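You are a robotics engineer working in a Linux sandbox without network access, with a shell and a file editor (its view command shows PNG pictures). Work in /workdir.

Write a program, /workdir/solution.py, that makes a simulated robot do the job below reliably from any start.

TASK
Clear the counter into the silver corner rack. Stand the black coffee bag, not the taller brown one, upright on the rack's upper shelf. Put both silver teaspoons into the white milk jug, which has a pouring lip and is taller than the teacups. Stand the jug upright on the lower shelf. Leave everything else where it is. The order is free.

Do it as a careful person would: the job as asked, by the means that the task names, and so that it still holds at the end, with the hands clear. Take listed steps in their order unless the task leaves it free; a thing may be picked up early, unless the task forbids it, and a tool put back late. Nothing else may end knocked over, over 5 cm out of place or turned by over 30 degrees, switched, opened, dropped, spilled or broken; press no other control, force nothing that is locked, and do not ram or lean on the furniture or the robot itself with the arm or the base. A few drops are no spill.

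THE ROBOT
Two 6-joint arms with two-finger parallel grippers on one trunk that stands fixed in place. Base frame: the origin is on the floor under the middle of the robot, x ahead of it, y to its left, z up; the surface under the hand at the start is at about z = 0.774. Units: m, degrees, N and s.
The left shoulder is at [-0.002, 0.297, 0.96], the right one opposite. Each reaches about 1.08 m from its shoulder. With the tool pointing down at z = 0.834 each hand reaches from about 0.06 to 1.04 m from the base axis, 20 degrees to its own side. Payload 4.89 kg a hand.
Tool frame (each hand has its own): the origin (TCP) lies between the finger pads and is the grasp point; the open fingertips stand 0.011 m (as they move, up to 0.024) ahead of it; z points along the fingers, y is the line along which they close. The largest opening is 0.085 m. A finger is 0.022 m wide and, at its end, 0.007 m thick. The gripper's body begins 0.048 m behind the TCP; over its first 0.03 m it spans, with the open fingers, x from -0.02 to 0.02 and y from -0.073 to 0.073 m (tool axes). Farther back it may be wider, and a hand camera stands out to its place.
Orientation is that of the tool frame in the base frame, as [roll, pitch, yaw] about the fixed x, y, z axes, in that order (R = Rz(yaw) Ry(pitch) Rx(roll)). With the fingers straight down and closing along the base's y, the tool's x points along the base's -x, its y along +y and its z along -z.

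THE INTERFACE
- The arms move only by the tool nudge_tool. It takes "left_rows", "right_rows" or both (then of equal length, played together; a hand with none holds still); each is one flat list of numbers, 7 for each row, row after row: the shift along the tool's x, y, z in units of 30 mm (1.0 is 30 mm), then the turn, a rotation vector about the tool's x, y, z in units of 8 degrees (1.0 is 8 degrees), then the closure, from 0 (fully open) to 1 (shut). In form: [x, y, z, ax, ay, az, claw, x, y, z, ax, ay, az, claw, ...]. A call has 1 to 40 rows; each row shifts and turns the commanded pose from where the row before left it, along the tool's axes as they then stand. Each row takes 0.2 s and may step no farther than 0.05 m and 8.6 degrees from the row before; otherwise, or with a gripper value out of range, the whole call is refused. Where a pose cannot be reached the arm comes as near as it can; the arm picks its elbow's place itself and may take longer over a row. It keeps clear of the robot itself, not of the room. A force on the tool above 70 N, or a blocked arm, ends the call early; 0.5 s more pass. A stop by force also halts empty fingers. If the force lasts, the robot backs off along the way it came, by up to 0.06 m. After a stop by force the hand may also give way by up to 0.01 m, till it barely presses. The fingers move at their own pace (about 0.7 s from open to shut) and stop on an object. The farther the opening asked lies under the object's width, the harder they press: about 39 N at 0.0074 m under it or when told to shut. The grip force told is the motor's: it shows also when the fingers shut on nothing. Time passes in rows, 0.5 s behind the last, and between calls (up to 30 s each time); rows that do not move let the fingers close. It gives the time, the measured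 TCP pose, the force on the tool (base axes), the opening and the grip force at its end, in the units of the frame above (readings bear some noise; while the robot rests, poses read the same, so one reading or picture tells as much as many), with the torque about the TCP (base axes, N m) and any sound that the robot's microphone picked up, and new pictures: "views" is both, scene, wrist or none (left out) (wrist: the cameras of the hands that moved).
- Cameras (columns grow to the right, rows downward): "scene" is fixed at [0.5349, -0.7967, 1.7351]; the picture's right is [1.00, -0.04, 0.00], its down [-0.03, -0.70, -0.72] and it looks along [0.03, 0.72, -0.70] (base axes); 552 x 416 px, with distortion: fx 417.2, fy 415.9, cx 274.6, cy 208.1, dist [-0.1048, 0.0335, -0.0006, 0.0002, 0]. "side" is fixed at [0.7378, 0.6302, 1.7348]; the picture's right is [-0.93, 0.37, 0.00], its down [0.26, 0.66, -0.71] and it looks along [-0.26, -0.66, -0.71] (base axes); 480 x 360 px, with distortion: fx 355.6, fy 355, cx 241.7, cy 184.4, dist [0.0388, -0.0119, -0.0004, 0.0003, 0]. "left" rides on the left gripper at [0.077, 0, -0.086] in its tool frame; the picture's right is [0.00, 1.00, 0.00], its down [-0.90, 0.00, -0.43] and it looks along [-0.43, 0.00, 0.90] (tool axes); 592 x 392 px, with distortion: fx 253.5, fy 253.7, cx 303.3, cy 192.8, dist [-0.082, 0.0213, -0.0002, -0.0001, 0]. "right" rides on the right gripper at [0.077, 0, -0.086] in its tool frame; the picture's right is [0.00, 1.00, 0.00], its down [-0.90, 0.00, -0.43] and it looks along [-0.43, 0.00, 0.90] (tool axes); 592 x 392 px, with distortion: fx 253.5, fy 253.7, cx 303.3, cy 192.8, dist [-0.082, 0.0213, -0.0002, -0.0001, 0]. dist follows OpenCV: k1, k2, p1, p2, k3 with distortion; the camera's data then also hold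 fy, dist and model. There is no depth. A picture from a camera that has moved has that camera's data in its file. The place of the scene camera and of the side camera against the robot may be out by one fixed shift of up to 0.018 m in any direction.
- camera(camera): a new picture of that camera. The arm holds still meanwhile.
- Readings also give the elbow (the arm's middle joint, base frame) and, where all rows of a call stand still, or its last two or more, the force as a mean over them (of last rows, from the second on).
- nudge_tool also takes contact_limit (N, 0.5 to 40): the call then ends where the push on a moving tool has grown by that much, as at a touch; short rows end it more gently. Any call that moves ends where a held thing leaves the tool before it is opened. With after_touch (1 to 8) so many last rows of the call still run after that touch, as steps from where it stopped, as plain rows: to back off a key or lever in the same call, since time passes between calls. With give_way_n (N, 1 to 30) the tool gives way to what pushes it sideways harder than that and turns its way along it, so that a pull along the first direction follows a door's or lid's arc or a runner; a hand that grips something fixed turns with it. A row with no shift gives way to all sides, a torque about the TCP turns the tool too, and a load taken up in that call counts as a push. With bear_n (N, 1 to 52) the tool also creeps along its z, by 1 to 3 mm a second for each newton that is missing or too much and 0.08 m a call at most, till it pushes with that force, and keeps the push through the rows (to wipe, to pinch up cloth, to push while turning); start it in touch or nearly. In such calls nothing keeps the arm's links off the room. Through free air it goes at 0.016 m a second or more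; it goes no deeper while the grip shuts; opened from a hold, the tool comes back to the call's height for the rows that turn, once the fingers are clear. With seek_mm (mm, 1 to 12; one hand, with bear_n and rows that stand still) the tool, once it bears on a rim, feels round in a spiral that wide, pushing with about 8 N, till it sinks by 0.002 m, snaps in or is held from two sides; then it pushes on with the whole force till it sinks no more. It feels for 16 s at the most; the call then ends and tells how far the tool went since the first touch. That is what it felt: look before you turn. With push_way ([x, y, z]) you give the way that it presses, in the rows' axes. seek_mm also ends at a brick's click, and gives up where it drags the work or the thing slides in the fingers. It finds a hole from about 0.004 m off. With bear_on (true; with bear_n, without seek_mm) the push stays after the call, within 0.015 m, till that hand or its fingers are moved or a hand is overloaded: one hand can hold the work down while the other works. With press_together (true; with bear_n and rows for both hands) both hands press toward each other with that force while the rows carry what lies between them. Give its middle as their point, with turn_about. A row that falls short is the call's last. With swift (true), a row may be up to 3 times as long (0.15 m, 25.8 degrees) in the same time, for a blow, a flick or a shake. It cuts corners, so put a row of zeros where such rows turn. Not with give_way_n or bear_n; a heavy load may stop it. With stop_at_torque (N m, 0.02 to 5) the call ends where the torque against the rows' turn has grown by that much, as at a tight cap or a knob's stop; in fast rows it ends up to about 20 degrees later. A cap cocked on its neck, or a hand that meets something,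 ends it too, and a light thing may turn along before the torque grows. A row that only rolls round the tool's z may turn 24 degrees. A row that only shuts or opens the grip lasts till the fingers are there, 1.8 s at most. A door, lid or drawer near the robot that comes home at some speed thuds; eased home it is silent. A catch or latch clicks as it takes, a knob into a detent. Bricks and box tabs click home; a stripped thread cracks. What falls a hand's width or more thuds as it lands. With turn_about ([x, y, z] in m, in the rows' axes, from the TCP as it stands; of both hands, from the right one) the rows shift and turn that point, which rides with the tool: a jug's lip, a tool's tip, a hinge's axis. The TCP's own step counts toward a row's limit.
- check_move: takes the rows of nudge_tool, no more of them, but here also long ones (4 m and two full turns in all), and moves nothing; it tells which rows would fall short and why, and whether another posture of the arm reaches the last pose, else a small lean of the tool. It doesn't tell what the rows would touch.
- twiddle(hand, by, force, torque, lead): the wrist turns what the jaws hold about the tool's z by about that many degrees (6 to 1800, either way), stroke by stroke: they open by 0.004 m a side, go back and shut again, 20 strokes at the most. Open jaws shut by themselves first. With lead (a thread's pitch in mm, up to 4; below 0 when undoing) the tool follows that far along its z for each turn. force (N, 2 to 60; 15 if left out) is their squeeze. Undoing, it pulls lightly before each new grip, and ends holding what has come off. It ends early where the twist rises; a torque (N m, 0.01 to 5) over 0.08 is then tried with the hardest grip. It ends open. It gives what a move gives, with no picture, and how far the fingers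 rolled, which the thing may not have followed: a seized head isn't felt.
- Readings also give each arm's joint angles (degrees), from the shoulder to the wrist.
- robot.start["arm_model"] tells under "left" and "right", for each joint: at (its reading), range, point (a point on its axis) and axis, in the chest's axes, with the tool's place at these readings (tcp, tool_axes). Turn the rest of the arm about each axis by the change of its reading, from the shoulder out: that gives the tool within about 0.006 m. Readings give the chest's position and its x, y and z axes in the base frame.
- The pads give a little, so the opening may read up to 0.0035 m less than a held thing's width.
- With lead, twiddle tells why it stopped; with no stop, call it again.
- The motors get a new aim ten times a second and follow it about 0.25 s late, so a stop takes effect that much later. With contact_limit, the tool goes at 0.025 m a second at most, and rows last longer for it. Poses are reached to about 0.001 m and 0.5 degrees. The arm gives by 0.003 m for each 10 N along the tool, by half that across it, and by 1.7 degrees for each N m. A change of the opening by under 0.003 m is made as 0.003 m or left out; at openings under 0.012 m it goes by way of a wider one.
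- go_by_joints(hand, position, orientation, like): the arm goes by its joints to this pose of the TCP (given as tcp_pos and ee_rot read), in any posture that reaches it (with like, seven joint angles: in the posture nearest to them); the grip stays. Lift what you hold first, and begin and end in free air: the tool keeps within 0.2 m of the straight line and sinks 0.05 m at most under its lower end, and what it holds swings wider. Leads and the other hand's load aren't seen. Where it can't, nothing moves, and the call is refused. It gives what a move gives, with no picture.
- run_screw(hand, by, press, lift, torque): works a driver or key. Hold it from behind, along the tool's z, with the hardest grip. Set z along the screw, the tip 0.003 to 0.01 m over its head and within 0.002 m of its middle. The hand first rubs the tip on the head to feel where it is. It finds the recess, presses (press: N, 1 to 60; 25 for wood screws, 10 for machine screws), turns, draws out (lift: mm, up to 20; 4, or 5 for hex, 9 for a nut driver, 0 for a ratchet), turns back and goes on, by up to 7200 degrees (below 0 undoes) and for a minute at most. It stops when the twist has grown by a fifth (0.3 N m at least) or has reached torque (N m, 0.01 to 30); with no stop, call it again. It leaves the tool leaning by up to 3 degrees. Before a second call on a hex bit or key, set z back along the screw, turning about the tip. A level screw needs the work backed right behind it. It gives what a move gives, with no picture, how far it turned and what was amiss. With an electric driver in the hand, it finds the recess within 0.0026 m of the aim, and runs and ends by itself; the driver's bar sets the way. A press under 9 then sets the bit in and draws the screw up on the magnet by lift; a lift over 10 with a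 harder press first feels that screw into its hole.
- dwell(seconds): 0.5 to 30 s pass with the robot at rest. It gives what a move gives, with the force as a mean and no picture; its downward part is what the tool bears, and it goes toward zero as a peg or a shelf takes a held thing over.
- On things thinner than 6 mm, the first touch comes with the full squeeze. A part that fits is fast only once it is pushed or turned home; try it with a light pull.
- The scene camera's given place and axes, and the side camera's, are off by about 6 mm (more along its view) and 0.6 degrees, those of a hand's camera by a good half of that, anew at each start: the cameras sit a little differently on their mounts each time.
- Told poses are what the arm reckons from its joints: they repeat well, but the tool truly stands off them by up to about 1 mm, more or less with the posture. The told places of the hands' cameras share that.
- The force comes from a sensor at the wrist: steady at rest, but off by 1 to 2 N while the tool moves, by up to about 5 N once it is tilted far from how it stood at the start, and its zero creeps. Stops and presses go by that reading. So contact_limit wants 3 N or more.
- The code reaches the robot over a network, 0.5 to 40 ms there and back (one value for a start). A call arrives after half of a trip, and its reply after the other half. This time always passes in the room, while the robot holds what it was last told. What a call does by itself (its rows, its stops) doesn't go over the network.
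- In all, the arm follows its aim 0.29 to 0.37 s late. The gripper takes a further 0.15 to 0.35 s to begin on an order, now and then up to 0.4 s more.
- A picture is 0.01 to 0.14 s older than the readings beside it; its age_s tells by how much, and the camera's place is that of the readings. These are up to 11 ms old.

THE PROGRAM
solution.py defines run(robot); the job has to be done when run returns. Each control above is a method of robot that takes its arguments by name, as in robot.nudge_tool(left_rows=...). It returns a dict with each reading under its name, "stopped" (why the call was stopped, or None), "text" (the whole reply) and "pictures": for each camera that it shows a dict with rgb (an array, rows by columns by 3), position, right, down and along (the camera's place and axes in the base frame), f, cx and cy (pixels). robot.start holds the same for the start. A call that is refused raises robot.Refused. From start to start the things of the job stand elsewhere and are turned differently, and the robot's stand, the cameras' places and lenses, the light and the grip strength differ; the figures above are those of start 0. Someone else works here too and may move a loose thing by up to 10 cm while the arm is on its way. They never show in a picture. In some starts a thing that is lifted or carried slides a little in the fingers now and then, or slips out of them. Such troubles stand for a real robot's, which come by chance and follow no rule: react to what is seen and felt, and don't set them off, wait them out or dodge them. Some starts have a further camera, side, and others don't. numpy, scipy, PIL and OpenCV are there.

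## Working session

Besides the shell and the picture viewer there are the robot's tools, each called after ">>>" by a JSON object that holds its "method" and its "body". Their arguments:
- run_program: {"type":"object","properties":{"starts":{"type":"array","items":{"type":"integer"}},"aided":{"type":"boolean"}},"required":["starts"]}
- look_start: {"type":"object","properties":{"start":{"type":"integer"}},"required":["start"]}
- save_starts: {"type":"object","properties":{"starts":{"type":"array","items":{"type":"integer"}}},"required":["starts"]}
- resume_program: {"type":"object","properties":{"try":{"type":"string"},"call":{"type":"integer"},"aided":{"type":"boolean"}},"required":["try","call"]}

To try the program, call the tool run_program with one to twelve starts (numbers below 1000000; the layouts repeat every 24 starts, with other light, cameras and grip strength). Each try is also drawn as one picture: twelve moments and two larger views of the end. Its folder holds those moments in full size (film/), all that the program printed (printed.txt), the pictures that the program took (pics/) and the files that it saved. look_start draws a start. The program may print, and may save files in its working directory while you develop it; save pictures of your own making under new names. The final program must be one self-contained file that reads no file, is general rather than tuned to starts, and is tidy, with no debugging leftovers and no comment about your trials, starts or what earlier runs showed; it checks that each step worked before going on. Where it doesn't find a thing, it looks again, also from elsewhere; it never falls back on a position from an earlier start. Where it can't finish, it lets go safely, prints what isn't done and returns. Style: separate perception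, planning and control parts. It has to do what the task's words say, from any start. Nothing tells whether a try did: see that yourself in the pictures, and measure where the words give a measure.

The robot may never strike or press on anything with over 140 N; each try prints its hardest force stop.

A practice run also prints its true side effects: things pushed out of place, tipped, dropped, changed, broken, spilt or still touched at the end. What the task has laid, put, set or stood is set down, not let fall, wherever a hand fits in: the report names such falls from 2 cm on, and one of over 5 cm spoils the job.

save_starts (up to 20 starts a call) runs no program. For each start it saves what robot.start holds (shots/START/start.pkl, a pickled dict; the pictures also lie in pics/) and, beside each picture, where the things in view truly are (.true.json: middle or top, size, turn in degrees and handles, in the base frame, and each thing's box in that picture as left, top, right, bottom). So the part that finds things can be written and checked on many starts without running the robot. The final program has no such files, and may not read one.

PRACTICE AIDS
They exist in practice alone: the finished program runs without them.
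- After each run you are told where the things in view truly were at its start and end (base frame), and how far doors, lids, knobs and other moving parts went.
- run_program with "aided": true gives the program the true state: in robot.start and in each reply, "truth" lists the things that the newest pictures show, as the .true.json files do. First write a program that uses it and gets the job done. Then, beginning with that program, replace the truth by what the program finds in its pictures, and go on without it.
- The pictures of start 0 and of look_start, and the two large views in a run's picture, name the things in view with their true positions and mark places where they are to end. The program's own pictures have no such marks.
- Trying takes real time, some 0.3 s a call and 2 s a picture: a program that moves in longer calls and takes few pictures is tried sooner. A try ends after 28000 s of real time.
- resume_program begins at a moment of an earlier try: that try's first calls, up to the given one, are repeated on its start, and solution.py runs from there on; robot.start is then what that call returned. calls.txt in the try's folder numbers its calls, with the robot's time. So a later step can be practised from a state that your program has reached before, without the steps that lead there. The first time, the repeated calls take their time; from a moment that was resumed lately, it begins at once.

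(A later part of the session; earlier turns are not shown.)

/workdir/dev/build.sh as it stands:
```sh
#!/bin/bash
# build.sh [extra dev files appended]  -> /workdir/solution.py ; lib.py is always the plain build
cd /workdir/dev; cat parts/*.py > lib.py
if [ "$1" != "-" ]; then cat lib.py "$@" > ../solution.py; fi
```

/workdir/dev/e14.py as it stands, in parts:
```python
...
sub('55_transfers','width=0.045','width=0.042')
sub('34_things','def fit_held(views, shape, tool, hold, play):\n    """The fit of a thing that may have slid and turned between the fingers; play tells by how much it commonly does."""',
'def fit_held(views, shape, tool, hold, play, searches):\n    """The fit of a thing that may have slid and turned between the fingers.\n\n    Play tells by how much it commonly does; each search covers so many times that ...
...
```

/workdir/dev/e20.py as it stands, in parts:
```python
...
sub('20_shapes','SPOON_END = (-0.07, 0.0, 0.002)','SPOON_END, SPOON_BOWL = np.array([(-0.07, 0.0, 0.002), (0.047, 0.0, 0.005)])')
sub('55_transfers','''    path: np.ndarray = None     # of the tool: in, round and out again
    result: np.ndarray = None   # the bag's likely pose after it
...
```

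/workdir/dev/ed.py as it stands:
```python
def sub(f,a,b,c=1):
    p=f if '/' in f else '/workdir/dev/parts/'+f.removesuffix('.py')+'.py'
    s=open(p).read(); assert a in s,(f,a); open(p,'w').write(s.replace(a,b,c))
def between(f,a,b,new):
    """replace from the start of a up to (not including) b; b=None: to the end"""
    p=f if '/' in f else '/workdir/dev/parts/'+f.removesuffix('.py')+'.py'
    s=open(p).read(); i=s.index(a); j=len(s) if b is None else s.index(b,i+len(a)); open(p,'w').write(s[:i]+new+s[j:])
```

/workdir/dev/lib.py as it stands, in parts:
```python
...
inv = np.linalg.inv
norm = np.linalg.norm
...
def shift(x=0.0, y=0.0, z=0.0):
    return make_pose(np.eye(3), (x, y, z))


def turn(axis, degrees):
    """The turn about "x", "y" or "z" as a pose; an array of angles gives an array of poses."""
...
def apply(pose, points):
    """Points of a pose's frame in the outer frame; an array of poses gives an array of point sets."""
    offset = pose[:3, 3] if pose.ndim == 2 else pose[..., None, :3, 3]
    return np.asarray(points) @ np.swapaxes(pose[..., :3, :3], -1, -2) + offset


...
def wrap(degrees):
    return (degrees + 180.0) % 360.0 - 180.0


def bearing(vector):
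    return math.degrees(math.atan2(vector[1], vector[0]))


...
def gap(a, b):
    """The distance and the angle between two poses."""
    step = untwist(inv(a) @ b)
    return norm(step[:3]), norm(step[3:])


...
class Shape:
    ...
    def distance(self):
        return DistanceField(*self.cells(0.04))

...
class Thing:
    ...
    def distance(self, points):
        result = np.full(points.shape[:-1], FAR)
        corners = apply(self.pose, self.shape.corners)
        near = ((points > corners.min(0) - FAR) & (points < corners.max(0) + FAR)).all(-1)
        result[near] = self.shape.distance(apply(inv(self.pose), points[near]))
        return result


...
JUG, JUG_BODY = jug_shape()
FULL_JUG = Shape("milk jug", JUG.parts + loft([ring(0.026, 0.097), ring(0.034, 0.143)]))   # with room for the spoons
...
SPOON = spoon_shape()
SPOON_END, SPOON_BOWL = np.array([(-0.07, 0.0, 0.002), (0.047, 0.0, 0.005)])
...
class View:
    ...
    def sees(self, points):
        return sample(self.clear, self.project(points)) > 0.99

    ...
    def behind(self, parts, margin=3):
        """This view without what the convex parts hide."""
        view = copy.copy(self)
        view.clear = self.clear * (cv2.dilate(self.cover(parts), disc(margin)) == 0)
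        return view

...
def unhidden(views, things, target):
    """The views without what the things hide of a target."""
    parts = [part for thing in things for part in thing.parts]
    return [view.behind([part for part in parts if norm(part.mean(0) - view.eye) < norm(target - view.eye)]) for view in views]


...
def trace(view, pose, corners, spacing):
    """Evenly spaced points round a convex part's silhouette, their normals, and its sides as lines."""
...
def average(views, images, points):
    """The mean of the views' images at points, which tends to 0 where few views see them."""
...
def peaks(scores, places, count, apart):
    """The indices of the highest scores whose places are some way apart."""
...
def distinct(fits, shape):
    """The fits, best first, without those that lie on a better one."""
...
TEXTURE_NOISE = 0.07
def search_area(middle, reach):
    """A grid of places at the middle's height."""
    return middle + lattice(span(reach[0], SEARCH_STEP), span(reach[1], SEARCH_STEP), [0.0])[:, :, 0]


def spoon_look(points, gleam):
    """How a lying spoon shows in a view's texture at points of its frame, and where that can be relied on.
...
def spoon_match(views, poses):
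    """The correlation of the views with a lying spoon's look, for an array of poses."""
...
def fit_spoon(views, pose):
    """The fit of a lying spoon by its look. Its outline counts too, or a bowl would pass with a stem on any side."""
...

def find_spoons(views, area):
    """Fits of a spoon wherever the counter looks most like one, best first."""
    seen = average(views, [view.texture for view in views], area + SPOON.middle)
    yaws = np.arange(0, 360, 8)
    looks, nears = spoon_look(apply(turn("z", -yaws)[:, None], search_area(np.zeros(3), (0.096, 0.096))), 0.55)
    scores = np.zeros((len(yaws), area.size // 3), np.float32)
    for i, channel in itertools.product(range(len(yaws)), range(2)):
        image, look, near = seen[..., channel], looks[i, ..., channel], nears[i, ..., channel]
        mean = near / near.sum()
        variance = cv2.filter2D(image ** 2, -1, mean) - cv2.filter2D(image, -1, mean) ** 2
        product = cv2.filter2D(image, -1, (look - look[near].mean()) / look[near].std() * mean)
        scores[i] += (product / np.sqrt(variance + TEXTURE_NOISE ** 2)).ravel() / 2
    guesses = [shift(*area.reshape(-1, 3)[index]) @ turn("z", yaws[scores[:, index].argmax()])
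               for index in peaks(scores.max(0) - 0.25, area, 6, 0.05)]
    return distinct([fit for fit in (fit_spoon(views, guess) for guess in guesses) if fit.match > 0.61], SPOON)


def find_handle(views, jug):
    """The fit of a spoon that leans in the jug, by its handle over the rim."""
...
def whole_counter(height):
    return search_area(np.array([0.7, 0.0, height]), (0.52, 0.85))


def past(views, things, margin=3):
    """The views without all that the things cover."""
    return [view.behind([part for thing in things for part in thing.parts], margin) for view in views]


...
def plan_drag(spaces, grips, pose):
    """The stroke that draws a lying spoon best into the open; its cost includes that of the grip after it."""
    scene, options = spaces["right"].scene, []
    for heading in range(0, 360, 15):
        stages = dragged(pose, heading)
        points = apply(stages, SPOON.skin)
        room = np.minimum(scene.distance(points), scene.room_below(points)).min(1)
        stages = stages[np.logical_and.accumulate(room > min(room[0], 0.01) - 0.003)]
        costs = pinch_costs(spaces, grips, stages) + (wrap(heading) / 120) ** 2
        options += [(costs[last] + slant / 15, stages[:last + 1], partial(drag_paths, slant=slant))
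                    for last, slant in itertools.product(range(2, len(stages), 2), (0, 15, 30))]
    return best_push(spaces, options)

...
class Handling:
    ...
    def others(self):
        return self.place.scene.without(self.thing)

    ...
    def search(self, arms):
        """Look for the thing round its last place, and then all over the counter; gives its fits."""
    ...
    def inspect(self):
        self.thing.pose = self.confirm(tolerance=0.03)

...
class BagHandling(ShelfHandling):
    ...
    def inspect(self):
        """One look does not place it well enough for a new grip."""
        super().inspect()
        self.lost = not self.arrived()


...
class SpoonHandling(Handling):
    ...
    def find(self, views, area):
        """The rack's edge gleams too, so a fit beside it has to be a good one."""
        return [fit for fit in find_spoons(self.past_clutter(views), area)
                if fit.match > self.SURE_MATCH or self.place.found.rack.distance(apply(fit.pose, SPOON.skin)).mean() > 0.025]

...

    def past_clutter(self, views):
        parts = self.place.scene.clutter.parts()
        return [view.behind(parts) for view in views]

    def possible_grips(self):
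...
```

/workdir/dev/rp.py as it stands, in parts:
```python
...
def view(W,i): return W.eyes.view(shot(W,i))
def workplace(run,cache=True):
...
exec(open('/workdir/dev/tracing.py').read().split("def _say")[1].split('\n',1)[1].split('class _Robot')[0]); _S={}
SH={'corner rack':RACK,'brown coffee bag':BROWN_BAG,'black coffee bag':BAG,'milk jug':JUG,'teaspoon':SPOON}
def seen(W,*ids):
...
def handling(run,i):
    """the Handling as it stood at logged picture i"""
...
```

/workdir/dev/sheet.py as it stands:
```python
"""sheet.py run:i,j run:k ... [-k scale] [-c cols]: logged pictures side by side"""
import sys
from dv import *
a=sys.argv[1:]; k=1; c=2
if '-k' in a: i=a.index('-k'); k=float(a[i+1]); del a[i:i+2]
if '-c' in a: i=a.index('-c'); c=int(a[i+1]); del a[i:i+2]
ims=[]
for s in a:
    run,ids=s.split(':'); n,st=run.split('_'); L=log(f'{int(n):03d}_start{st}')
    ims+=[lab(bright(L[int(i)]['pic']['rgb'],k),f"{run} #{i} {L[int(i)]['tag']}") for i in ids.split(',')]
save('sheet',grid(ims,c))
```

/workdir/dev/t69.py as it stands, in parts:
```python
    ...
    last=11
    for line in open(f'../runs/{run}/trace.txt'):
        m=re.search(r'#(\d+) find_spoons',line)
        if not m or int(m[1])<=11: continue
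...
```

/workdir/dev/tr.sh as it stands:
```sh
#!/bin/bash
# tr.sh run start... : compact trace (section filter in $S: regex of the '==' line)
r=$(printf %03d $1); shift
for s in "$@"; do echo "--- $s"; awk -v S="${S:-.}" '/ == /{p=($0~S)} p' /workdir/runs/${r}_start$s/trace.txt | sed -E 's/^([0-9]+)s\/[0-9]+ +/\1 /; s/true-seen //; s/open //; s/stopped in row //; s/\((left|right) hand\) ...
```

```bash
cd /workdir/dev; export OMP_NUM_THREADS=1; W=150 ./tr.sh 51 263 193 246 259 | grep -E "^---| R | drag |TROUBLE"; W=130 ./tr.sh 51 245 | grep -v " spoon 0" | head -32
```

```text
--- 263
40 R no way in
169 R in heading -25 len 60 slant 0 bowl off [-3 2] yaw 1 pinch [8.2] [0.533 0.241]
169 drag left 3.2 vs 8.2 (([0.533, 0.241]), 66, array([0.535, 0.327]), 82, 0)
220 R out heading 30 len 90 slant 0 bowl off [-0 1] yaw -2 pinch [0.9] [0.532 0.327]
220 R no way in
--- 193
39 R no way in
125 R no way in
159 TROUBLE the fingers did not get it by its edges in take/shut
217 TROUBLE 13 the held thing left the tool in 
--- 246
42 R no way in
127 R no way in
--- 259
40 R no way in
185 R no way in
203 TROUBLE it is not where it was expected in take
271 TROUBLE it does not go in in set_down
--- 245
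40 == cycle 0
85 stop 10 touch [-0.2, -0.1, 0.9] 0.0
111 #15 find_spoons ['0.90/2.1 [0.459 -0.023 0.781] 44']
111 R in heading -25 len 120 slant 0 bowl off [-1 0] yaw 1 pinch [inf] [0.459 -0.023]
111 drag left 4.0 vs inf (([0.459, -0.023]), 44, array([0.526, 0.075]), 54, 15)
135 stop 11 touch [0.5, -0.3, 0.7] 0.0
160 #19 find_spoons ['0.94/2.9 [0.524 0.075 0.781] 54', '0.90/1.5 [0.488 0.246 0.781] 175']
160 R out heading 15 len 120 slant 15 bowl off [-2 2] yaw 0 pinch [0.9] [0.524 0.075]
160 == cycle 1
188 stop 10 touch [0.3, -0.2, 0.4] 0.0
214 #23 find_spoons ['0.80/3.0 [0.538 0.047 0.781] 31']
214 R in heading -115 len 105 slant 0 bowl off [-20 51] yaw 27 pinch [3.1] [0.538 0.047]
214 drag left 1.6 vs 3.1 (([0.538, 0.047]), 31, array([0.59 , 0.078]), 31, 0)
232 stop 12 touch [0.1, 0.1, 0.7] 0.0
257 #27 find_spoons ['0.88/3.0 [0.587 0.079 0.781] 27', '0.72/2.5 [0.49 0.245 0.781] 175']
257 R out heading 0 len 60 slant 0 bowl off [-1 -0] yaw -4 pinch [0.9] [0.587 0.079]
257 == cycle 2
285 stop 12 touch [0.0, 0.0, 0.6] 0.0
312 #31 find_spoons []
351 #41 find_spoons ['0.66/6.5 [0.583 -0.005 0.781] -31', '0.64/2.7 [0.886 0.011 0.781] 177']
367 #44 find_spoons []
374 #46 handle 0.25/2.0 [67 31 31] yaw -150 tilt 18/112
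374 TROUBLE it does not show in the jug in relocate
374 R trouble it does not show in the jug
382 #49 find_spoons []
427 #59 find_spoons ['0.70/4.4 [0.583 -0.007 0.781] -31']
444 #62 find_spoons []
449 #64 handle 0.25/2.0 [64 33 40] yaw -150 tilt 18/117
449 TROUBLE it does not show in the jug in relocate
449 Traceback (most recent call last):
 File "solution.py", line 2634, in run
```

```bash
cd /workdir/dev; export OMP_NUM_THREADS=1; python sheet.py 51_245:29,30,31,42,43,44 -c 3 -k 0.9
```

```text
(no output)
```

View /workdir/view/sheet.png

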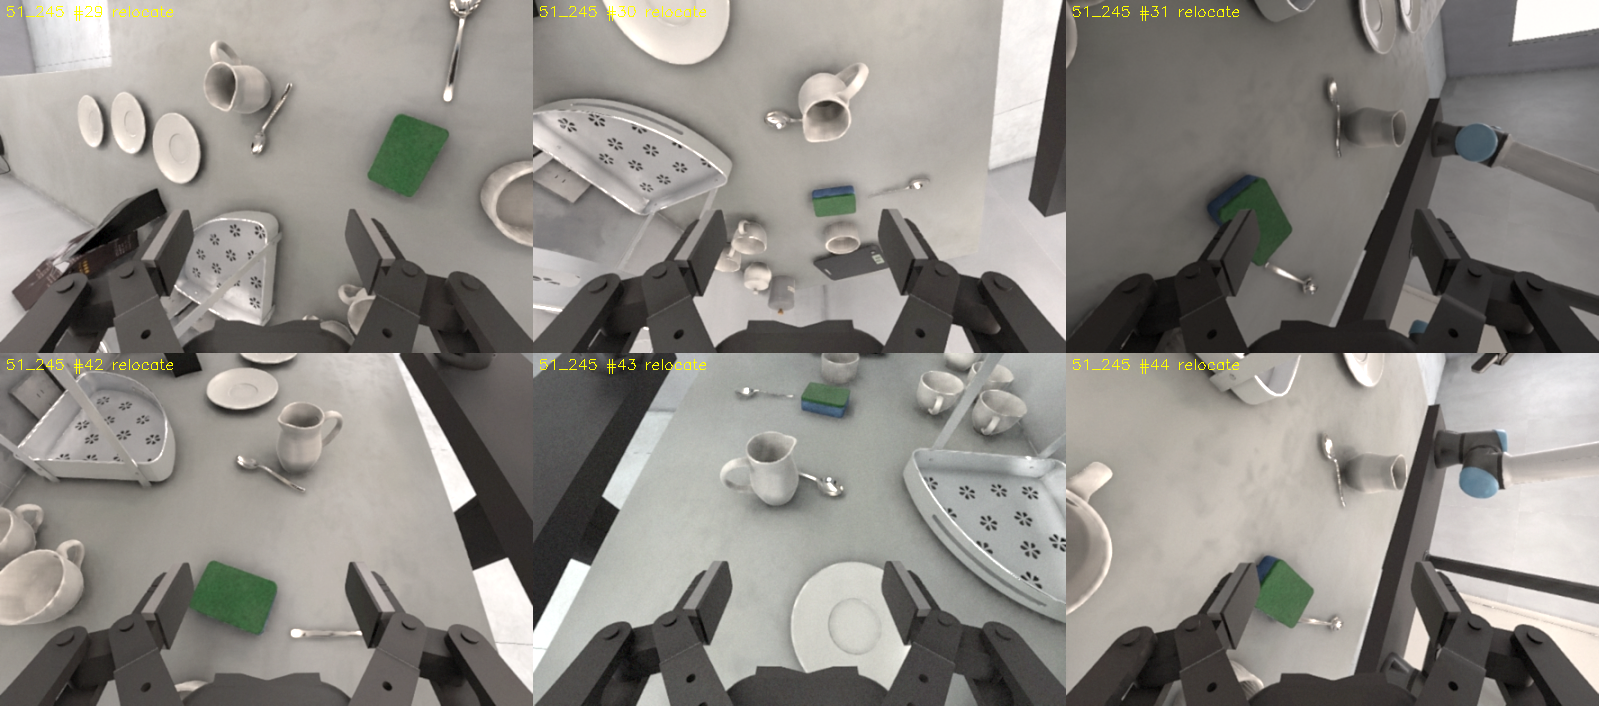

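```bash
cd /workdir/dev; export OMP_NUM_THREADS=1; cat > t71.py <<'E'
from rp import *
W,e,h=handling('51_245',44); T=shift(.583,-.007,W.scene.counter)@turn('z',-31); W.found.jug.shape=JUG
for ids in [(29,30,31),(42,43,44),(60,61,62)]:
    V0=[view(W,i) for i in ids]; A=search_area(T[:3,3],(.2,.2)); th=h.others.things
    for name,V in (('unhidden',unhidden(V0,th,T[:3,3])),('past',past(V0,th))):
        for VV in (V,h.past_clutter(V)):
            print(ids,name,round(fit_spoon(VV,T).match,2),[round(float(fit_spoon([v],T).match),2) for v in VV],[round(float(v.sees(apply(T,SPOON.skin)).mean()),1) for v in VV],[round(float(f.match),2) for f in find_spoons(VV,A)])
E
python t71.py
```

```text
(29, 30, 31) unhidden 0.66 [0.69, 0.56, 0.55] [1.0, 0.7, 1.0] []
(29, 30, 31) unhidden 0.66 [0.69, 0.56, 0.55] [1.0, 0.7, 1.0] []
(29, 30, 31) past 0.68 [0.69, 0.56, 0.56] [1.0, 0.7, 1.0] []
(29, 30, 31) past 0.68 [0.69, 0.56, 0.56] [1.0, 0.7, 1.0] []
(42, 43, 44) unhidden 0.68 [0.57, 0.64, 0.63] [1.0, 0.8, 1.0] []
(42, 43, 44) unhidden 0.68 [0.57, 0.64, 0.63] [1.0, 0.8, 1.0] []
(42, 43, 44) past 0.72 [0.6, 0.64, 0.67] [1.0, 0.8, 1.0] [0.72]
(42, 43, 44) past 0.72 [0.6, 0.64, 0.67] [1.0, 0.8, 1.0] [0.72]
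(60, 61, 62) unhidden 0.68 [0.58, 0.63, 0.68] [1.0, 0.8, 1.0] []
(60, 61, 62) unhidden 0.68 [0.58, 0.63, 0.68] [1.0, 0.8, 1.0] []
(60, 61, 62) past 0.71 [0.61, 0.63, 0.7] [1.0, 0.8, 1.0] [0.71]
(60, 61, 62) past 0.71 [0.61, 0.63, 0.7] [1.0, 0.8, 1.0] [0.71]
```

```bash
cd /workdir/dev; export OMP_NUM_THREADS=1; cat > t72.py <<'E'
from rp import *
W,e,h=handling('51_245',44); T=shift(.583,-.007,W.scene.counter)@turn('z',-31); W.found.jug.shape=JUG
def coarse(views,area,gleam):
    seen = average(views, [view.texture for view in views], area + SPOON.middle)
    yaws = np.arange(0, 360, 8)
    looks, nears = spoon_look(apply(turn("z", -yaws)[:, None], search_area(np.zeros(3), (0.096, 0.096))), gleam)
    scores = np.zeros((len(yaws), area.size // 3), np.float32)
    for i, channel in itertools.product(range(len(yaws)), range(2)):
        image, look, near = seen[..., channel], looks[i, ..., channel], nears[i, ..., channel]
        mean = near / near.sum()
        variance = cv2.filter2D(image ** 2, -1, mean) - cv2.filter2D(image, -1, mean) ** 2
        product = cv2.filter2D(image, -1, (look - look[near].mean()) / look[near].std() * mean)
        scores[i] += (product / np.sqrt(variance + TEXTURE_NOISE ** 2)).ravel() / 2
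    P=area.reshape(-1,3); near=norm(P-T[:3,3],axis=1)<.01
    return round(float(scores[abs(wrap(yaws+31))<9][:,near].max()),2),[(round(float(scores[:,i].max()),2),int(norm(P[i]-T[:3,3])*1e3),int(wrap(yaws[scores[:,i].argmax()]+31))) for i in peaks(scores.max(0)-.25,area,4,.05)]
for ids in [(29,30,31),(42,43,44)]:
    V0=[view(W,i) for i in ids]; A=search_area(T[:3,3],(.2,.2)); th=h.others.things
    for V in (unhidden(V0,th,T[:3,3]),past(V0,th)):
        for g in (.25,.55): print(g,coarse(h.past_clutter(V),A,g))
t=time.process_time(); fit_spoon(V,T); print(time.process_time()-t)
E
python t72.py
```

```text
0.25 (0.51, [(0.61, 43, -49), (0.57, 68, 95), (0.52, 241, -177), (0.51, 160, -1)])
0.55 (0.5, [(0.57, 43, -49), (0.54, 72, 103), (0.49, 72, 63), (0.48, 183, -25)])
0.25 (0.53, [(0.61, 43, -49), (0.58, 48, 63), (0.54, 72, 47), (0.52, 241, -177)])
0.55 (0.54, [(0.57, 43, -49), (0.54, 72, 103), (0.51, 42, -9), (0.5, 81, 55)])
0.25 (0.5, [(0.59, 43, -49), (0.58, 72, 103), (0.55, 193, -41), (0.52, 66, 47)])
0.55 (0.53, [(0.56, 43, -49), (0.54, 72, 103), (0.51, 193, -41), (0.5, 66, 47)])
0.25 (0.56, [(0.6, 48, 63), (0.59, 43, -49), (0.55, 193, -41), (0.53, 85, 135)])
0.55 (0.59, [(0.59, 3, -1), (0.54, 48, 63), (0.54, 53, -65), (0.51, 193, -41)])
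0.1488294570000006
```

```bash
cd /workdir/dev; export OMP_NUM_THREADS=1; cat > e21.py <<'E'
from ed import *
sub('34_things','''    return distinct([fit for fit in (fit_spoon(views, guess) for guess in guesses) if fit.match > 0.61], SPOON)
''','''    guesses += [other_stem(views, guess) for guess in guesses]
    return distinct([fit for fit in (fit_spoon(views, guess) for guess in guesses) if fit.match > 0.61], SPOON)
''')
sub('34_things','''def find_spoons(views, area):''','''def other_stem(views, pose):
    """The likeliest other pose of a spoon with its bowl in the same place, as a shadow may pass for the stem."""
    poses = pose @ shift(*SPOON_BOWL) @ turn("z", np.arange(20, 341, 4)) @ shift(*-SPOON_BOWL)
    return poses[spoon_match(views, poses).argmax()]


def find_spoons(views, area):''')
sub('80_job','''    def past_clutter(self, views):
        parts = self.place.scene.clutter.parts()
        return [view.behind(parts) for view in views]
''','''    def of_counter(self, views):
        """The views without all else that stands on the counter."""
        parts = self.place.scene.clutter.parts()
        return [view.behind(parts) for view in past(views, self.others.things)]
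''')
sub('80_job','self.past_clutter(','self.of_counter(',2)
sub('55_transfers','(wrap(heading) / 120) ** 2','(wrap(heading) / 60) ** 2')
E
python e21.py; ./build.sh -; sed -i 's/past_clutter/of_counter/' t71.py; python t71.py | awk 'NR%4==0'
cat > t73.py <<'E'
"""replay all logged spoon searches with the present code: (match, error mm, rack distance)"""
from rp import *
import re,inspect; exec(inspect.getsource(lib.find_spoons).replace('find_spoons','low').replace('0.61','0.55'))
for run in sys.argv[1:]:
    W=workplace(run); parts=W.scene.clutter.parts(); L=W.log; last=11; count=0
    for line in open(f'../runs/{run}/trace.txt'):
        m=re.search(r'#(\d+) find_spoons',line)
        if not m: continue
        i=int(m[1]); e=L[i]; n=12 if i==11 else 10 if last==i-10 else 3; last=i; count+=1
        if count>10: break
        things=[t for t in W.found.things if t.shape is not SPOON] if i==11 else [Thing(FULL_JUG if k=='milk jug' else SH[k],p) for k,p in e['things'] if k in SH and (e['what']!='teaspoon' or not np.allclose(p,e['expect']))]
        V=past([view(W,j) for j in range(i-n+1,i+1)],things)
        if i>11: V=[v.behind(parts) for v in V]
        A=whole_counter(W.scene.counter) if n>3 else search_area(np.r_[e['expect'][:2,3],W.scene.counter],(.2,.2))
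        C=np.array([t['centre'] for j in range(i-n+1,i+1) for t in L[j]['truth'] or [] if t['name']=='teaspoon']+[[9,9,9]])
        for f in low(V,A): print(run,i,n,round(float(f.match),2),int(1e3*norm(C-apply(f.pose,SPOON.middle),axis=1).min()),int(1000*W.found.rack.distance(apply(f.pose,SPOON.skin)).mean()),flush=True)
E
cd ../runs; A=$(ls -d 046_* 051_*); B=$(ls -d 047_*); cd ../dev
(timeout 560 python t73.py $A > t73a.txt 2>&1 &) ; timeout 560 python t73.py $B > t73b.txt 2>&1; cat t73?.txt | python -c "
import sys
L=[l.split() for l in sys.stdin]
for n in ('12','10','3'):
    R=[l for l in L if l[2]==n]
    print(n,'true',sum(int(l[4])<15 for l in R),sorted(float(l[3]) for l in R if int(l[4])<15)[:5],'false',sorted([(float(l[3]),int(l[4]),l[0][-3:]) for l in R if int(l[4])>=15 and int(l[5])>25])[-6:],'rack',sorted(float(l[3]) for l in R if int(l[5])<=25)[-3:])
"
```

```text
(29, 30, 31) past 0.68 [0.69, 0.56, 0.56] [1.0, 0.7, 1.0] []
(42, 43, 44) past 0.72 [0.6, 0.64, 0.67] [1.0, 0.8, 1.0] [0.72]
(60, 61, 62) past 0.71 [0.61, 0.63, 0.7] [1.0, 0.8, 1.0] [0.71, 0.62]
12 true 50 [0.8, 0.8, 0.81, 0.81, 0.81] false [(0.57, 375, '177'), (0.58, 373, '201'), (0.59, 527, '201'), (0.59, 618, '193'), (0.59, 619, '193')] rack [0.56]
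10 true 4 [0.66, 0.71, 0.71, 0.79] false [(0.56, 774, '201'), (0.57, 232, '185'), (0.57, 495, '229'), (0.58, 699, '193'), (0.59, 588, '176'), (0.59, 590, '176')] rack [0.6, 0.62, 0.64]
3 true 37 [0.71, 0.72, 0.72, 0.72, 0.72] false [(0.57, 18, '245'), (0.6, 252, '245')] rack [0.56, 0.57, 0.57]
```

```bash
cd /workdir/dev; export OMP_NUM_THREADS=1; cat > t74.py <<'E'
from rp import *
W,e,h=handling('51_245',44); T=shift(.583,-.007,W.scene.counter)@turn('z',-31); W.found.jug.shape=JUG
o=lib.other_stem
def spy(views,pose):
    r=o(views,pose); d=apply(inv(T)@pose,SPOON_BOWL)-SPOON_BOWL
    if norm(d)<.03:
        Y=np.arange(-180,180,12); m=spoon_match(views,shift(*apply(pose,SPOON_BOWL))@turn('z',Y-31)@shift(*-SPOON_BOWL)); f=fit_spoon(views,r)
        print((d*1e3).round(),round(bearing((inv(T)@pose)[:3,0])),round(bearing((inv(T)@r)[:3,0])),round(f.match,2),(m*100).astype(int))
    return r
lib.other_stem=spy
for ids in [(29,30,31),(60,61,62)]: print([(round(f.match,2),np.round(gap(f.pose,T),3)) for f in find_spoons(h.of_counter([view(W,i) for i in ids]),search_area(T[:3,3],(.2,.2)))])
E
python t74.py
```

```text
[2. 4. 0.] -49 63 0.54 [41 32 31 32 37 46 50 51 53 56 58 59 57 51 51 53 40 42 48 46 55 55 55 56 52 47 47 47 49 47]
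[2. 5. 0.] 103 -49 0.5 [41 32 31 32 37 45 50 51 53 55 57 60 58 51 52 52 39 41 47 45 54 55 55 56 52 47 47 47 49 47]
[]
[-0. -1.  0.] -1 -53 0.47 [41 34 28 28 32 41 45 47 50 53 54 53 51 47 45 58 40 41 42 36 52 46 48 50 49 46 44 45 48 47]
[5. 4. 0.] -57 -37 0.47 [36 27 26 26 28 38 44 47 51 55 57 58 55 49 43 43 30 32 40 32 49 45 52 54 51 46 46 46 48 44]
[2. 5. 0.] 103 -49 0.46 [38 29 26 27 30 39 44 47 50 55 57 58 55 49 45 46 34 33 41 33 49 46 50 53 52 47 47 48 50 46]
[(np.float64(0.71), array([0.001, 2.68 ])), (np.float64(0.62), array([  0.256, 163.72 ]))]
```

```bash
cd /workdir/dev; export OMP_NUM_THREADS=1; cat > e22.py <<'E'
from ed import *
between('34_things','def other_stem(','def find_handle(','''def correlation(image, look, near):
    """At each place of an image, its correlation with the near part of a look."""
    mean = near / near.sum()
    variance = cv2.filter2D(image ** 2, -1, mean) - cv2.filter2D(image, -1, mean) ** 2
    return cv2.filter2D(image, -1, (look - look[near].mean()) / look[near].std() * mean) / np.sqrt(variance + TEXTURE_NOISE ** 2)


def find_spoons(views, area):
    """Fits of a spoon wherever the counter looks most like one, best first."""
    light, busy = np.moveaxis(average(views, [view.texture for view in views], area + SPOON.middle), -1, 0)
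    yaws = np.arange(0, 360, 6)
    scores = np.zeros((len(yaws), light.size), np.float32)
    for i, yaw in enumerate(yaws):
        points = apply(turn("z", -yaw), search_area(np.zeros(3), (0.096, 0.096)))
        looks, nears = (np.moveaxis(maps, -1, 0) for maps in spoon_look(points, 0.55))
        whole = correlation(light, looks[0], nears[0]) + correlation(busy, looks[1], nears[1])
        stem = correlation(busy, looks[1], nears[1] & (points[..., 0] < 0.01))    # which a shadow beside a bowl lacks
        scores[i] = (0.4 * whole + 0.2 * stem).ravel()
    guesses = [shift(*area.reshape(-1, 3)[index]) @ turn("z", yaws[scores[:, index].argmax()])
               for index in peaks(scores.max(0) - 0.25, area, 10, 0.04)]
    return distinct([fit for fit in (fit_spoon(views, guess) for guess in guesses) if fit.match > 0.61], SPOON)


''')
E
python e22.py; ./build.sh -; python t71.py | awk 'NR%2==0'; cat > t73s.py <<'E'
import sys
L=[l.split() for l in sys.stdin]
for n in ('12','10','3'):
    R=[l for l in L if l[2]==n]
    print(n,'true',sum(int(l[4])<15 for l in R),sorted(float(l[3]) for l in R if int(l[4])<15)[:5],'false',sorted([(float(l[3]),int(l[4]),l[0][-3:]) for l in R if int(l[4])>=15 and int(l[5])>25])[-5:],'rack',sorted(float(l[3]) for l in R if int(l[5])<=25)[-3:])
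E
cd ../runs; A=$(ls -d 046_* 051_*); B=$(ls -d 047_*); cd ../dev
(timeout 560 python t73.py $B > t73b.txt 2>&1 &) ; timeout 560 python t73.py $A > t73a.txt 2>&1; cat t73?.txt | python t73s.py
```

```text
(29, 30, 31) unhidden 0.68 [0.69, 0.56, 0.56] [1.0, 0.7, 1.0] [0.68]
(29, 30, 31) past 0.68 [0.69, 0.56, 0.56] [1.0, 0.7, 1.0] [0.68]
(42, 43, 44) unhidden 0.72 [0.6, 0.64, 0.67] [1.0, 0.8, 1.0] [0.72]
(42, 43, 44) past 0.72 [0.6, 0.64, 0.67] [1.0, 0.8, 1.0] [0.72]
(60, 61, 62) unhidden 0.71 [0.61, 0.63, 0.7] [1.0, 0.8, 1.0] [0.71]
(60, 61, 62) past 0.71 [0.61, 0.63, 0.7] [1.0, 0.8, 1.0] [0.71]
12 true 50 [0.79, 0.8, 0.81, 0.81, 0.81] false [(0.56, 499, '170'), (0.57, 447, '189'), (0.59, 300, '176'), (0.59, 527, '201'), (0.59, 713, '170')] rack [0.59, 0.59, 0.63]
10 true 4 [0.66, 0.71, 0.71, 0.79] false [(0.56, 661, '171'), (0.56, 700, '193'), (0.57, 496, '229'), (0.61, 590, '176')] rack [0.61, 0.62, 0.66]
3 true 38 [0.68, 0.71, 0.72, 0.72, 0.72] false [(0.57, 245, '245')] rack [0.56, 0.65]
```

View /workdir/runs/049_start241/film.png

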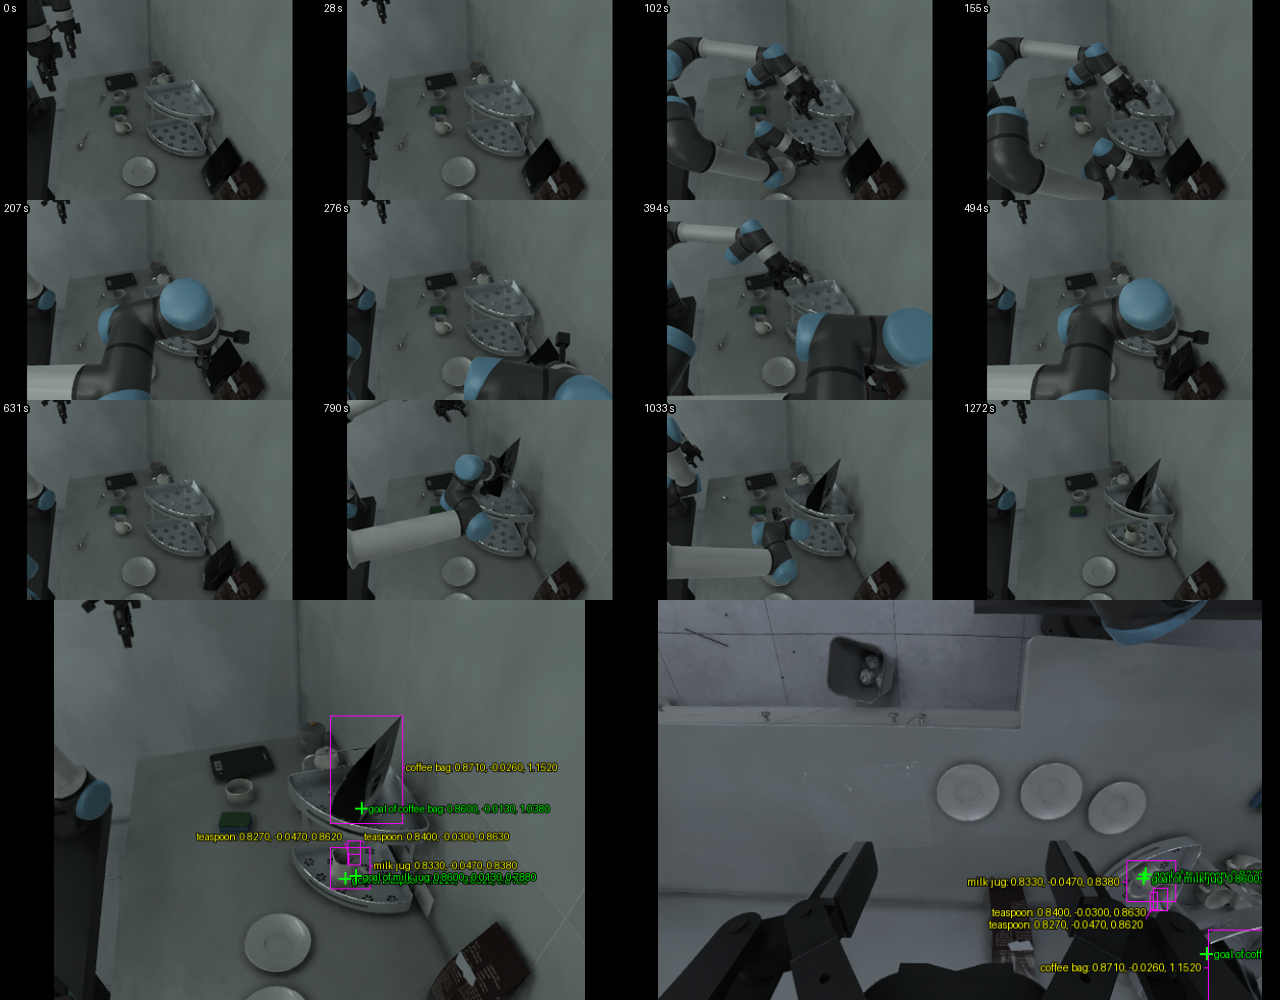

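```bash
cd /workdir/dev; for r in "48 193" "47 193" "46 169"; do S=bag W=120 ./tr.sh $r | grep -E "^---| push | plan |find_bags"; done
```

```text
--- 193
39 plan None inf 
39 push right 5.0 (([0.944, -0.308]), -93, array([0.931, -0.273]), -163)
112 #16 find_bags ['0.55/2.6 [0.94 -0.302 0.777] -99', '0.40/2.3 [1.026 -0.322 0.777] 82']
112 plan None inf 
112 push right 4.5 (([0.941, -0.303]), -99, array([0.929, -0.273]), -159)
189 #21 find_bags ['0.55/2.5 [0.94 -0.315 0.777] -97', '0.37/2.1 [1.027 -0.318 0.777] 83', '0.36/1.3 [1.068 -0.421 0.777
189 plan None inf 
189 push right 3.4 (([0.943, -0.307]), -100, array([0.934, -0.275]), -170)
268 #26 find_bags ['0.51/2.8 [0.933 -0.294 0.777] -113', '0.41/2.6 [1.013 -0.33 0.777] 68']
268 plan None inf 
268 push right 2.9 (([0.934, -0.295]), -113, array([0.928, -0.273]), -153)
332 #31 find_bags ['0.50/2.8 [0.92 -0.274 0.777] -149']
332 plan right 4.1 [-0.85 -0.03 -0.53]
--- 193
39 plan None inf 
39 push right 6.1 (([0.944, -0.308]), -93, array([0.928, -0.276]), -153)
121 #16 find_bags ['0.51/2.9 [0.924 -0.282 0.777] -155', '0.34/1.9 [1.048 -0.369 0.777] 99', '0.31/2.1 [0.965 -0.372 0.7
121 plan right 6.5 [-0.84 0.09 -0.53]
121 push right 2.2 (([0.924, -0.282]), -153, array([0.936, -0.274]), 167)
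193 #21 find_bags ['0.52/2.7 [0.932 -0.275 0.777] 175', '0.34/2.3 [1.046 -0.375 0.777] 104']
193 plan right 1.1 [-0.85 -0.03 -0.53]
--- 169
38 plan None inf 
38 push right 4.4 (([0.942, -0.309]), -93, array([0.926, -0.273]), -163)
117 #16 find_bags ['0.47/2.8 [0.919 -0.274 0.78 ] -160', '0.31/1.9 [1.046 -0.37 0.78 ] 104']
117 plan right 1.5 [-0.85 -0.03 -0.53]
```

```bash
cd /workdir/dev; export OMP_NUM_THREADS=1; ./build.sh && python lint.py; ./build.sh tracing.py
```

```text
unused local surface_under x
unused local surface_under y
undefined []
longest 136 2622
[]
```

>>> {"method": "run_program", "body": {"starts": [264,265,267,269,272,275,277,280,284,287], "aided": true}}

```text
start 264: the program ran to its end; ended at 518 s after 219 calls; force stops 0; side effects: none; picture: runs/052_start264/film.png
truly, at the start (base frame, m): coffee bag middle [0.8, -0.383, 0.89], turned 26.0 degrees; corner rack upper shelf top [0.852, -0.065, 1.037], turned -91.0 degrees; teaspoon middle [0.349, 0.082, 0.781], turned 30.0 degrees; milk jug middle [0.519, -0.068, 0.824], turned -165.0 degrees; teaspoon middle [0.297, 0.253, 0.781], turned -74.0 degrees; corner rack lower shelf top [0.852, -0.065, 0.787], turned -91.0 degrees
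truly, at the end (base frame, m): coffee bag middle [0.831, -0.055, 1.151]; corner rack upper shelf top [0.852, -0.065, 1.037], turned -91.0 degrees; teaspoon middle [0.824, -0.083, 0.859], turned 175.0 degrees; milk jug middle [0.825, -0.096, 0.837], turned -45.0 degrees; teaspoon middle [0.827, -0.09, 0.862], turned 150.0 degrees; corner rack lower shelf top [0.852, -0.065, 0.787], turned -91.0 degrees
truly, parts that move: kitchen scale tare button slides from 0 (shut) to 2 (open) mm: -0 at the start, -0 to -0 on the way, -0 at the end
Done: the black coffee bag on the upper shelf.
Done: the first teaspoon in the jug.
Done: the second teaspoon in the jug.
Done: the jug on the lower shelf.

start 265: the program ran to its end; ended at 930 s after 352 calls; force stops 0; side effects: none; picture: runs/052_start265/film.png
truly, at the start (base frame, m): coffee bag middle [0.941, -0.308, 0.895], turned -92.0 degrees; corner rack upper shelf top [0.86, -0.013, 1.042], turned -92.0 degrees; teaspoon middle [0.357, 0.114, 0.786], turned -117.0 degrees; milk jug middle [0.589, 0.114, 0.829], turned -49.0 degrees; teaspoon middle [0.475, 0.428, 0.786], turned 65.0 degrees; corner rack lower shelf top [0.86, -0.013, 0.792], turned -92.0 degrees
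truly, at the end (base frame, m): coffee bag middle [0.871, -0.026, 1.156]; corner rack upper shelf top [0.86, -0.013, 1.042], turned -92.0 degrees; teaspoon middle [0.821, -0.059, 0.864], turned 99.0 degrees; milk jug middle [0.839, -0.051, 0.842], turned -9.0 degrees; teaspoon middle [0.815, -0.056, 0.863], turned 90.0 degrees; corner rack lower shelf top [0.86, -0.013, 0.792], turned -92.0 degrees
truly, parts that move: kitchen scale tare button slides from 0 (shut) to 2 (open) mm: -0 at the start, -0 to -0 on the way, -0 at the end
Done: the black coffee bag on the upper shelf.
Done: the first teaspoon in the jug.
teaspoon: it is not where it was expected
teaspoon: the fingers did not get it by its edges
Done: the second teaspoon in the jug.
Done: the jug on the lower shelf.

start 267: the program ran to its end; ended at 489 s after 203 calls; force stops 0; side effects: none; picture: runs/052_start267/film.png
truly, at the start (base frame, m): coffee bag middle [0.821, -0.385, 0.88], turned 131.0 degrees; corner rack upper shelf top [0.89, -0.121, 1.028], turned -94.0 degrees; teaspoon middle [0.434, -0.046, 0.771], turned 151.0 degrees; milk jug middle [0.639, -0.021, 0.814], turned -94.0 degrees; teaspoon middle [0.405, 0.069, 0.771], turned 14.0 degrees; corner rack lower shelf top [0.89, -0.121, 0.778], turned -94.0 degrees
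truly, at the end (base frame, m): coffee bag middle [0.869, -0.164, 1.141]; corner rack upper shelf top [0.89, -0.121, 1.028], turned -94.0 degrees; teaspoon middle [0.862, -0.14, 0.849], turned 165.0 degrees; milk jug middle [0.867, -0.128, 0.828], turned 28.0 degrees; teaspoon middle [0.867, -0.135, 0.852], turned -180.0 degrees; corner rack lower shelf top [0.89, -0.121, 0.778], turned -94.0 degrees
truly, parts that move: kitchen scale tare button slides from 0 (shut) to 2 (open) mm: -0 at the start, -0 to -0 on the way, -0 at the end
Done: the black coffee bag on the upper shelf.
Done: the first teaspoon in the jug.
Done: the second teaspoon in the jug.
Done: the jug on the lower shelf.

start 269: the program ran to its end; ended at 975 s after 390 calls; force stops 0; side effects: milk jug tipped; picture: runs/052_start269/film.png
truly, at the start (base frame, m): coffee bag middle [0.819, -0.393, 0.895], turned -64.0 degrees; corner rack upper shelf top [0.899, -0.107, 1.043], turned -95.0 degrees; teaspoon middle [0.37, -0.098, 0.786], turned 60.0 degrees; milk jug middle [0.517, -0.043, 0.829], turned -159.0 degrees; teaspoon middle [0.488, 0.248, 0.786], turned 178.0 degrees; corner rack lower shelf top [0.899, -0.107, 0.793], turned -95.0 degrees
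truly, at the end (base frame, m): coffee bag middle [0.911, -0.116, 1.157]; corner rack upper shelf top [0.899, -0.107, 1.043], turned -95.0 degrees; teaspoon middle [0.674, -0.145, 0.79], turned 148.0 degrees; milk jug middle [0.637, -0.133, 0.813], turned -131.0 degrees; teaspoon middle [0.682, -0.136, 0.79], turned 142.0 degrees; corner rack lower shelf top [0.899, -0.107, 0.793], turned -95.0 degrees
truly, parts that move: kitchen scale tare button slides from 0 (shut) to 2 (open) mm: -0 at the start, -0 to -0 on the way, -0 at the end
Done: the black coffee bag on the upper shelf.
Done: the first teaspoon in the jug.
teaspoon: stopped in row 17 (left hand): the held thing left the tool; the commanded pose is now the measured one
teaspoon: stopped in row 12 (left hand): the held thing left the tool; the commanded pose is now the measured one
teaspoon: it has turned over in the fingers
teaspoon: stopped in row 25 (right hand): the held thing left the tool; the commanded pose is now the measured one
teaspoon: stopped in row 13 (left hand): the held thing left the tool; the commanded pose is now the measured one
Done: the second teaspoon in the jug.
milk jug: stopped in row 13 (left hand): the held thing left the tool; the commanded pose is now the measured one
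milk jug: stopped in row 7 (right hand): the force on the tool changed by as much as was asked; the commanded pose now lies on the row's line, as far along as the tool got
milk jug: neither hand can get at it
milk jug: neither hand can get at it
milk jug: neither hand can get at it
milk jug: neither hand can get at it
milk jug: neither hand can get at it
milk jug: neither hand can get at it
milk jug: neither hand can get at it
Not done: the jug on the lower shelf (neither hand can get at it).

start 272: the program ran to its end; ended at 572 s after 244 calls; force stops 0; side effects: none; picture: runs/052_start272/film.png
truly, at the start (base frame, m): coffee bag middle [1.014, -0.28, 0.888], turned 140.0 degrees; corner rack upper shelf top [0.949, -0.033, 1.036], turned -84.0 degrees; teaspoon middle [0.434, -0.216, 0.779], turned -9.0 degrees; milk jug middle [0.645, 0.027, 0.822], turned 81.0 degrees; teaspoon middle [0.392, 0.414, 0.779], turned 8.0 degrees; corner rack lower shelf top [0.949, -0.033, 0.786], turned -84.0 degrees
truly, at the end (base frame, m): coffee bag middle [0.96, -0.046, 1.15]; corner rack upper shelf top [0.949, -0.033, 1.036], turned -84.0 degrees; teaspoon middle [0.911, -0.085, 0.856], turned 76.0 degrees; milk jug middle [0.919, -0.056, 0.836], turned 80.0 degrees; teaspoon middle [0.913, -0.093, 0.858], turned 81.0 degrees; corner rack lower shelf top [0.949, -0.033, 0.786], turned -84.0 degrees
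truly, parts that move: kitchen scale tare button slides from 0 (shut) to 2 (open) mm: -0 at the start, -0 to -0 on the way, -0 at the end
Done: the black coffee bag on the upper shelf.
Done: the first teaspoon in the jug.
Done: the second teaspoon in the jug.
Done: the jug on the lower shelf.

start 275: the program ran to its end; ended at 465 s after 199 calls; force stops 0; side effects: none; picture: runs/052_start275/film.png
truly, at the start (base frame, m): coffee bag middle [0.936, -0.311, 0.885], turned 54.0 degrees; corner rack upper shelf top [0.889, -0.056, 1.032], turned -92.0 degrees; teaspoon middle [0.366, -0.136, 0.776], turned -170.0 degrees; milk jug middle [0.631, 0.041, 0.819], turned -21.0 degrees; teaspoon middle [0.466, 0.332, 0.776], turned 149.0 degrees; corner rack lower shelf top [0.889, -0.056, 0.782], turned -92.0 degrees
truly, at the end (base frame, m): coffee bag middle [0.868, -0.051, 1.146]; corner rack upper shelf top [0.889, -0.056, 1.032], turned -92.0 degrees; teaspoon middle [0.86, -0.075, 0.859], turned -154.0 degrees; milk jug middle [0.865, -0.088, 0.832], turned 14.0 degrees; teaspoon middle [0.861, -0.105, 0.858], turned 174.0 degrees; corner rack lower shelf top [0.889, -0.056, 0.782], turned -92.0 degrees
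truly, parts that move: kitchen scale tare button slides from 0 (shut) to 2 (open) mm: -0 at the start, -0 to -0 on the way, -0 at the end
Done: the black coffee bag on the upper shelf.
Done: the first teaspoon in the jug.
Done: the second teaspoon in the jug.
Done: the jug on the lower shelf.

start 277: the program ran to its end; ended at 551 s after 230 calls; force stops 0; side effects: none; picture: runs/052_start277/film.png
truly, at the start (base frame, m): coffee bag middle [0.949, -0.295, 0.897], turned 59.0 degrees; corner rack upper shelf top [0.885, -0.047, 1.045], turned -91.0 degrees; teaspoon middle [0.311, -0.098, 0.788], turned 10.0 degrees; milk jug middle [0.569, 0.033, 0.831], turned 92.0 degrees; teaspoon middle [0.435, 0.402, 0.788], turned 131.0 degrees; corner rack lower shelf top [0.885, -0.047, 0.795], turned -91.0 degrees
truly, at the end (base frame, m): coffee bag middle [0.871, -0.036, 1.159]; corner rack upper shelf top [0.885, -0.047, 1.045], turned -91.0 degrees; teaspoon middle [0.842, -0.103, 0.868], turned 72.0 degrees; milk jug middle [0.853, -0.066, 0.845], turned 74.0 degrees; teaspoon middle [0.847, -0.097, 0.866], turned 80.0 degrees; corner rack lower shelf top [0.885, -0.047, 0.795], turned -91.0 degrees
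truly, parts that move: kitchen scale tare button slides from 0 (shut) to 2 (open) mm: -0 at the start, -0 to -0 on the way, -0 at the end
Done: the black coffee bag on the upper shelf.
Done: the first teaspoon in the jug.
Done: the second teaspoon in the jug.
Done: the jug on the lower shelf.

start 280: the program ran to its end; ended at 422 s after 183 calls; force stops 0; side effects: none; picture: runs/052_start280/film.png
truly, at the start (base frame, m): coffee bag middle [0.916, -0.259, 0.889], turned 36.0 degrees; corner rack upper shelf top [0.859, -0.007, 1.037], turned -91.0 degrees; teaspoon middle [0.291, -0.273, 0.78], turned -170.0 degrees; milk jug middle [0.518, 0.174, 0.823], turned 5.0 degrees; teaspoon middle [0.413, 0.312, 0.78], turned 71.0 degrees; corner rack lower shelf top [0.859, -0.007, 0.787], turned -91.0 degrees
truly, at the end (base frame, m): coffee bag middle [0.84, 0.002, 1.151]; corner rack upper shelf top [0.859, -0.007, 1.037], turned -91.0 degrees; teaspoon middle [0.819, -0.056, 0.859], turned 82.0 degrees; milk jug middle [0.839, -0.039, 0.837], turned 13.0 degrees; teaspoon middle [0.824, -0.059, 0.861], turned 98.0 degrees; corner rack lower shelf top [0.859, -0.007, 0.787], turned -91.0 degrees
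truly, parts that move: kitchen scale tare button slides from 0 (shut) to 2 (open) mm: -0 at the start, -0 to -0 on the way, -0 at the end
Done: the black coffee bag on the upper shelf.
Done: the first teaspoon in the jug.
Done: the second teaspoon in the jug.
Done: the jug on the lower shelf.

start 284: the program ran to its end; ended at 432 s after 188 calls; force stops 0; side effects: none; picture: runs/052_start284/film.png
truly, at the start (base frame, m): coffee bag middle [0.884, -0.333, 0.885], turned 159.0 degrees; corner rack upper shelf top [0.881, -0.029, 1.033], turned -96.0 degrees; teaspoon middle [0.471, 0.105, 0.776], turned 19.0 degrees; milk jug middle [0.559, -0.01, 0.819], turned -19.0 degrees; teaspoon middle [0.328, 0.451, 0.776], turned -124.0 degrees; corner rack lower shelf top [0.881, -0.029, 0.783], turned -96.0 degrees
truly, at the end (base frame, m): coffee bag middle [0.89, -0.041, 1.147]; corner rack upper shelf top [0.881, -0.029, 1.033], turned -96.0 degrees; teaspoon middle [0.858, -0.066, 0.857], turned 90.0 degrees; milk jug middle [0.875, -0.039, 0.833], turned 36.0 degrees; teaspoon middle [0.868, -0.058, 0.855], turned 124.0 degrees; corner rack lower shelf top [0.881, -0.029, 0.783], turned -96.0 degrees
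truly, parts that move: kitchen scale tare button slides from 0 (shut) to 2 (open) mm: -0 at the start, -0 to -0 on the way, -0 at the end
Done: the black coffee bag on the upper shelf.
Done: the first teaspoon in the jug.
Done: the second teaspoon in the jug.
Done: the jug on the lower shelf.

start 287: the program ran to its end; ended at 461 s after 197 calls; force stops 0; side effects: none; picture: runs/052_start287/film.png
truly, at the start (base frame, m): coffee bag middle [0.828, -0.394, 0.886], turned -104.0 degrees; corner rack upper shelf top [0.882, -0.092, 1.034], turned -93.0 degrees; teaspoon middle [0.417, 0.012, 0.777], turned -61.0 degrees; milk jug middle [0.597, -0.044, 0.82], turned 177.0 degrees; teaspoon middle [0.503, 0.193, 0.777], turned 77.0 degrees; corner rack lower shelf top [0.882, -0.092, 0.784], turned -93.0 degrees
truly, at the end (base frame, m): coffee bag middle [0.897, -0.1, 1.148]; corner rack upper shelf top [0.882, -0.092, 1.034], turned -93.0 degrees; teaspoon middle [0.866, -0.117, 0.859], turned -127.0 degrees; milk jug middle [0.852, -0.114, 0.834], turned 100.0 degrees; teaspoon middle [0.857, -0.15, 0.856], turned 134.0 degrees; corner rack lower shelf top [0.882, -0.092, 0.784], turned -93.0 degrees
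truly, parts that move: kitchen scale tare button slides from 0 (shut) to 2 (open) mm: -0 at the start, -0 to -0 on the way, -0 at the end
Done: the black coffee bag on the upper shelf.
Done: the first teaspoon in the jug.
teaspoon: it is not where it was expected
Done: the second teaspoon in the jug.
Done: the jug on the lower shelf.
```

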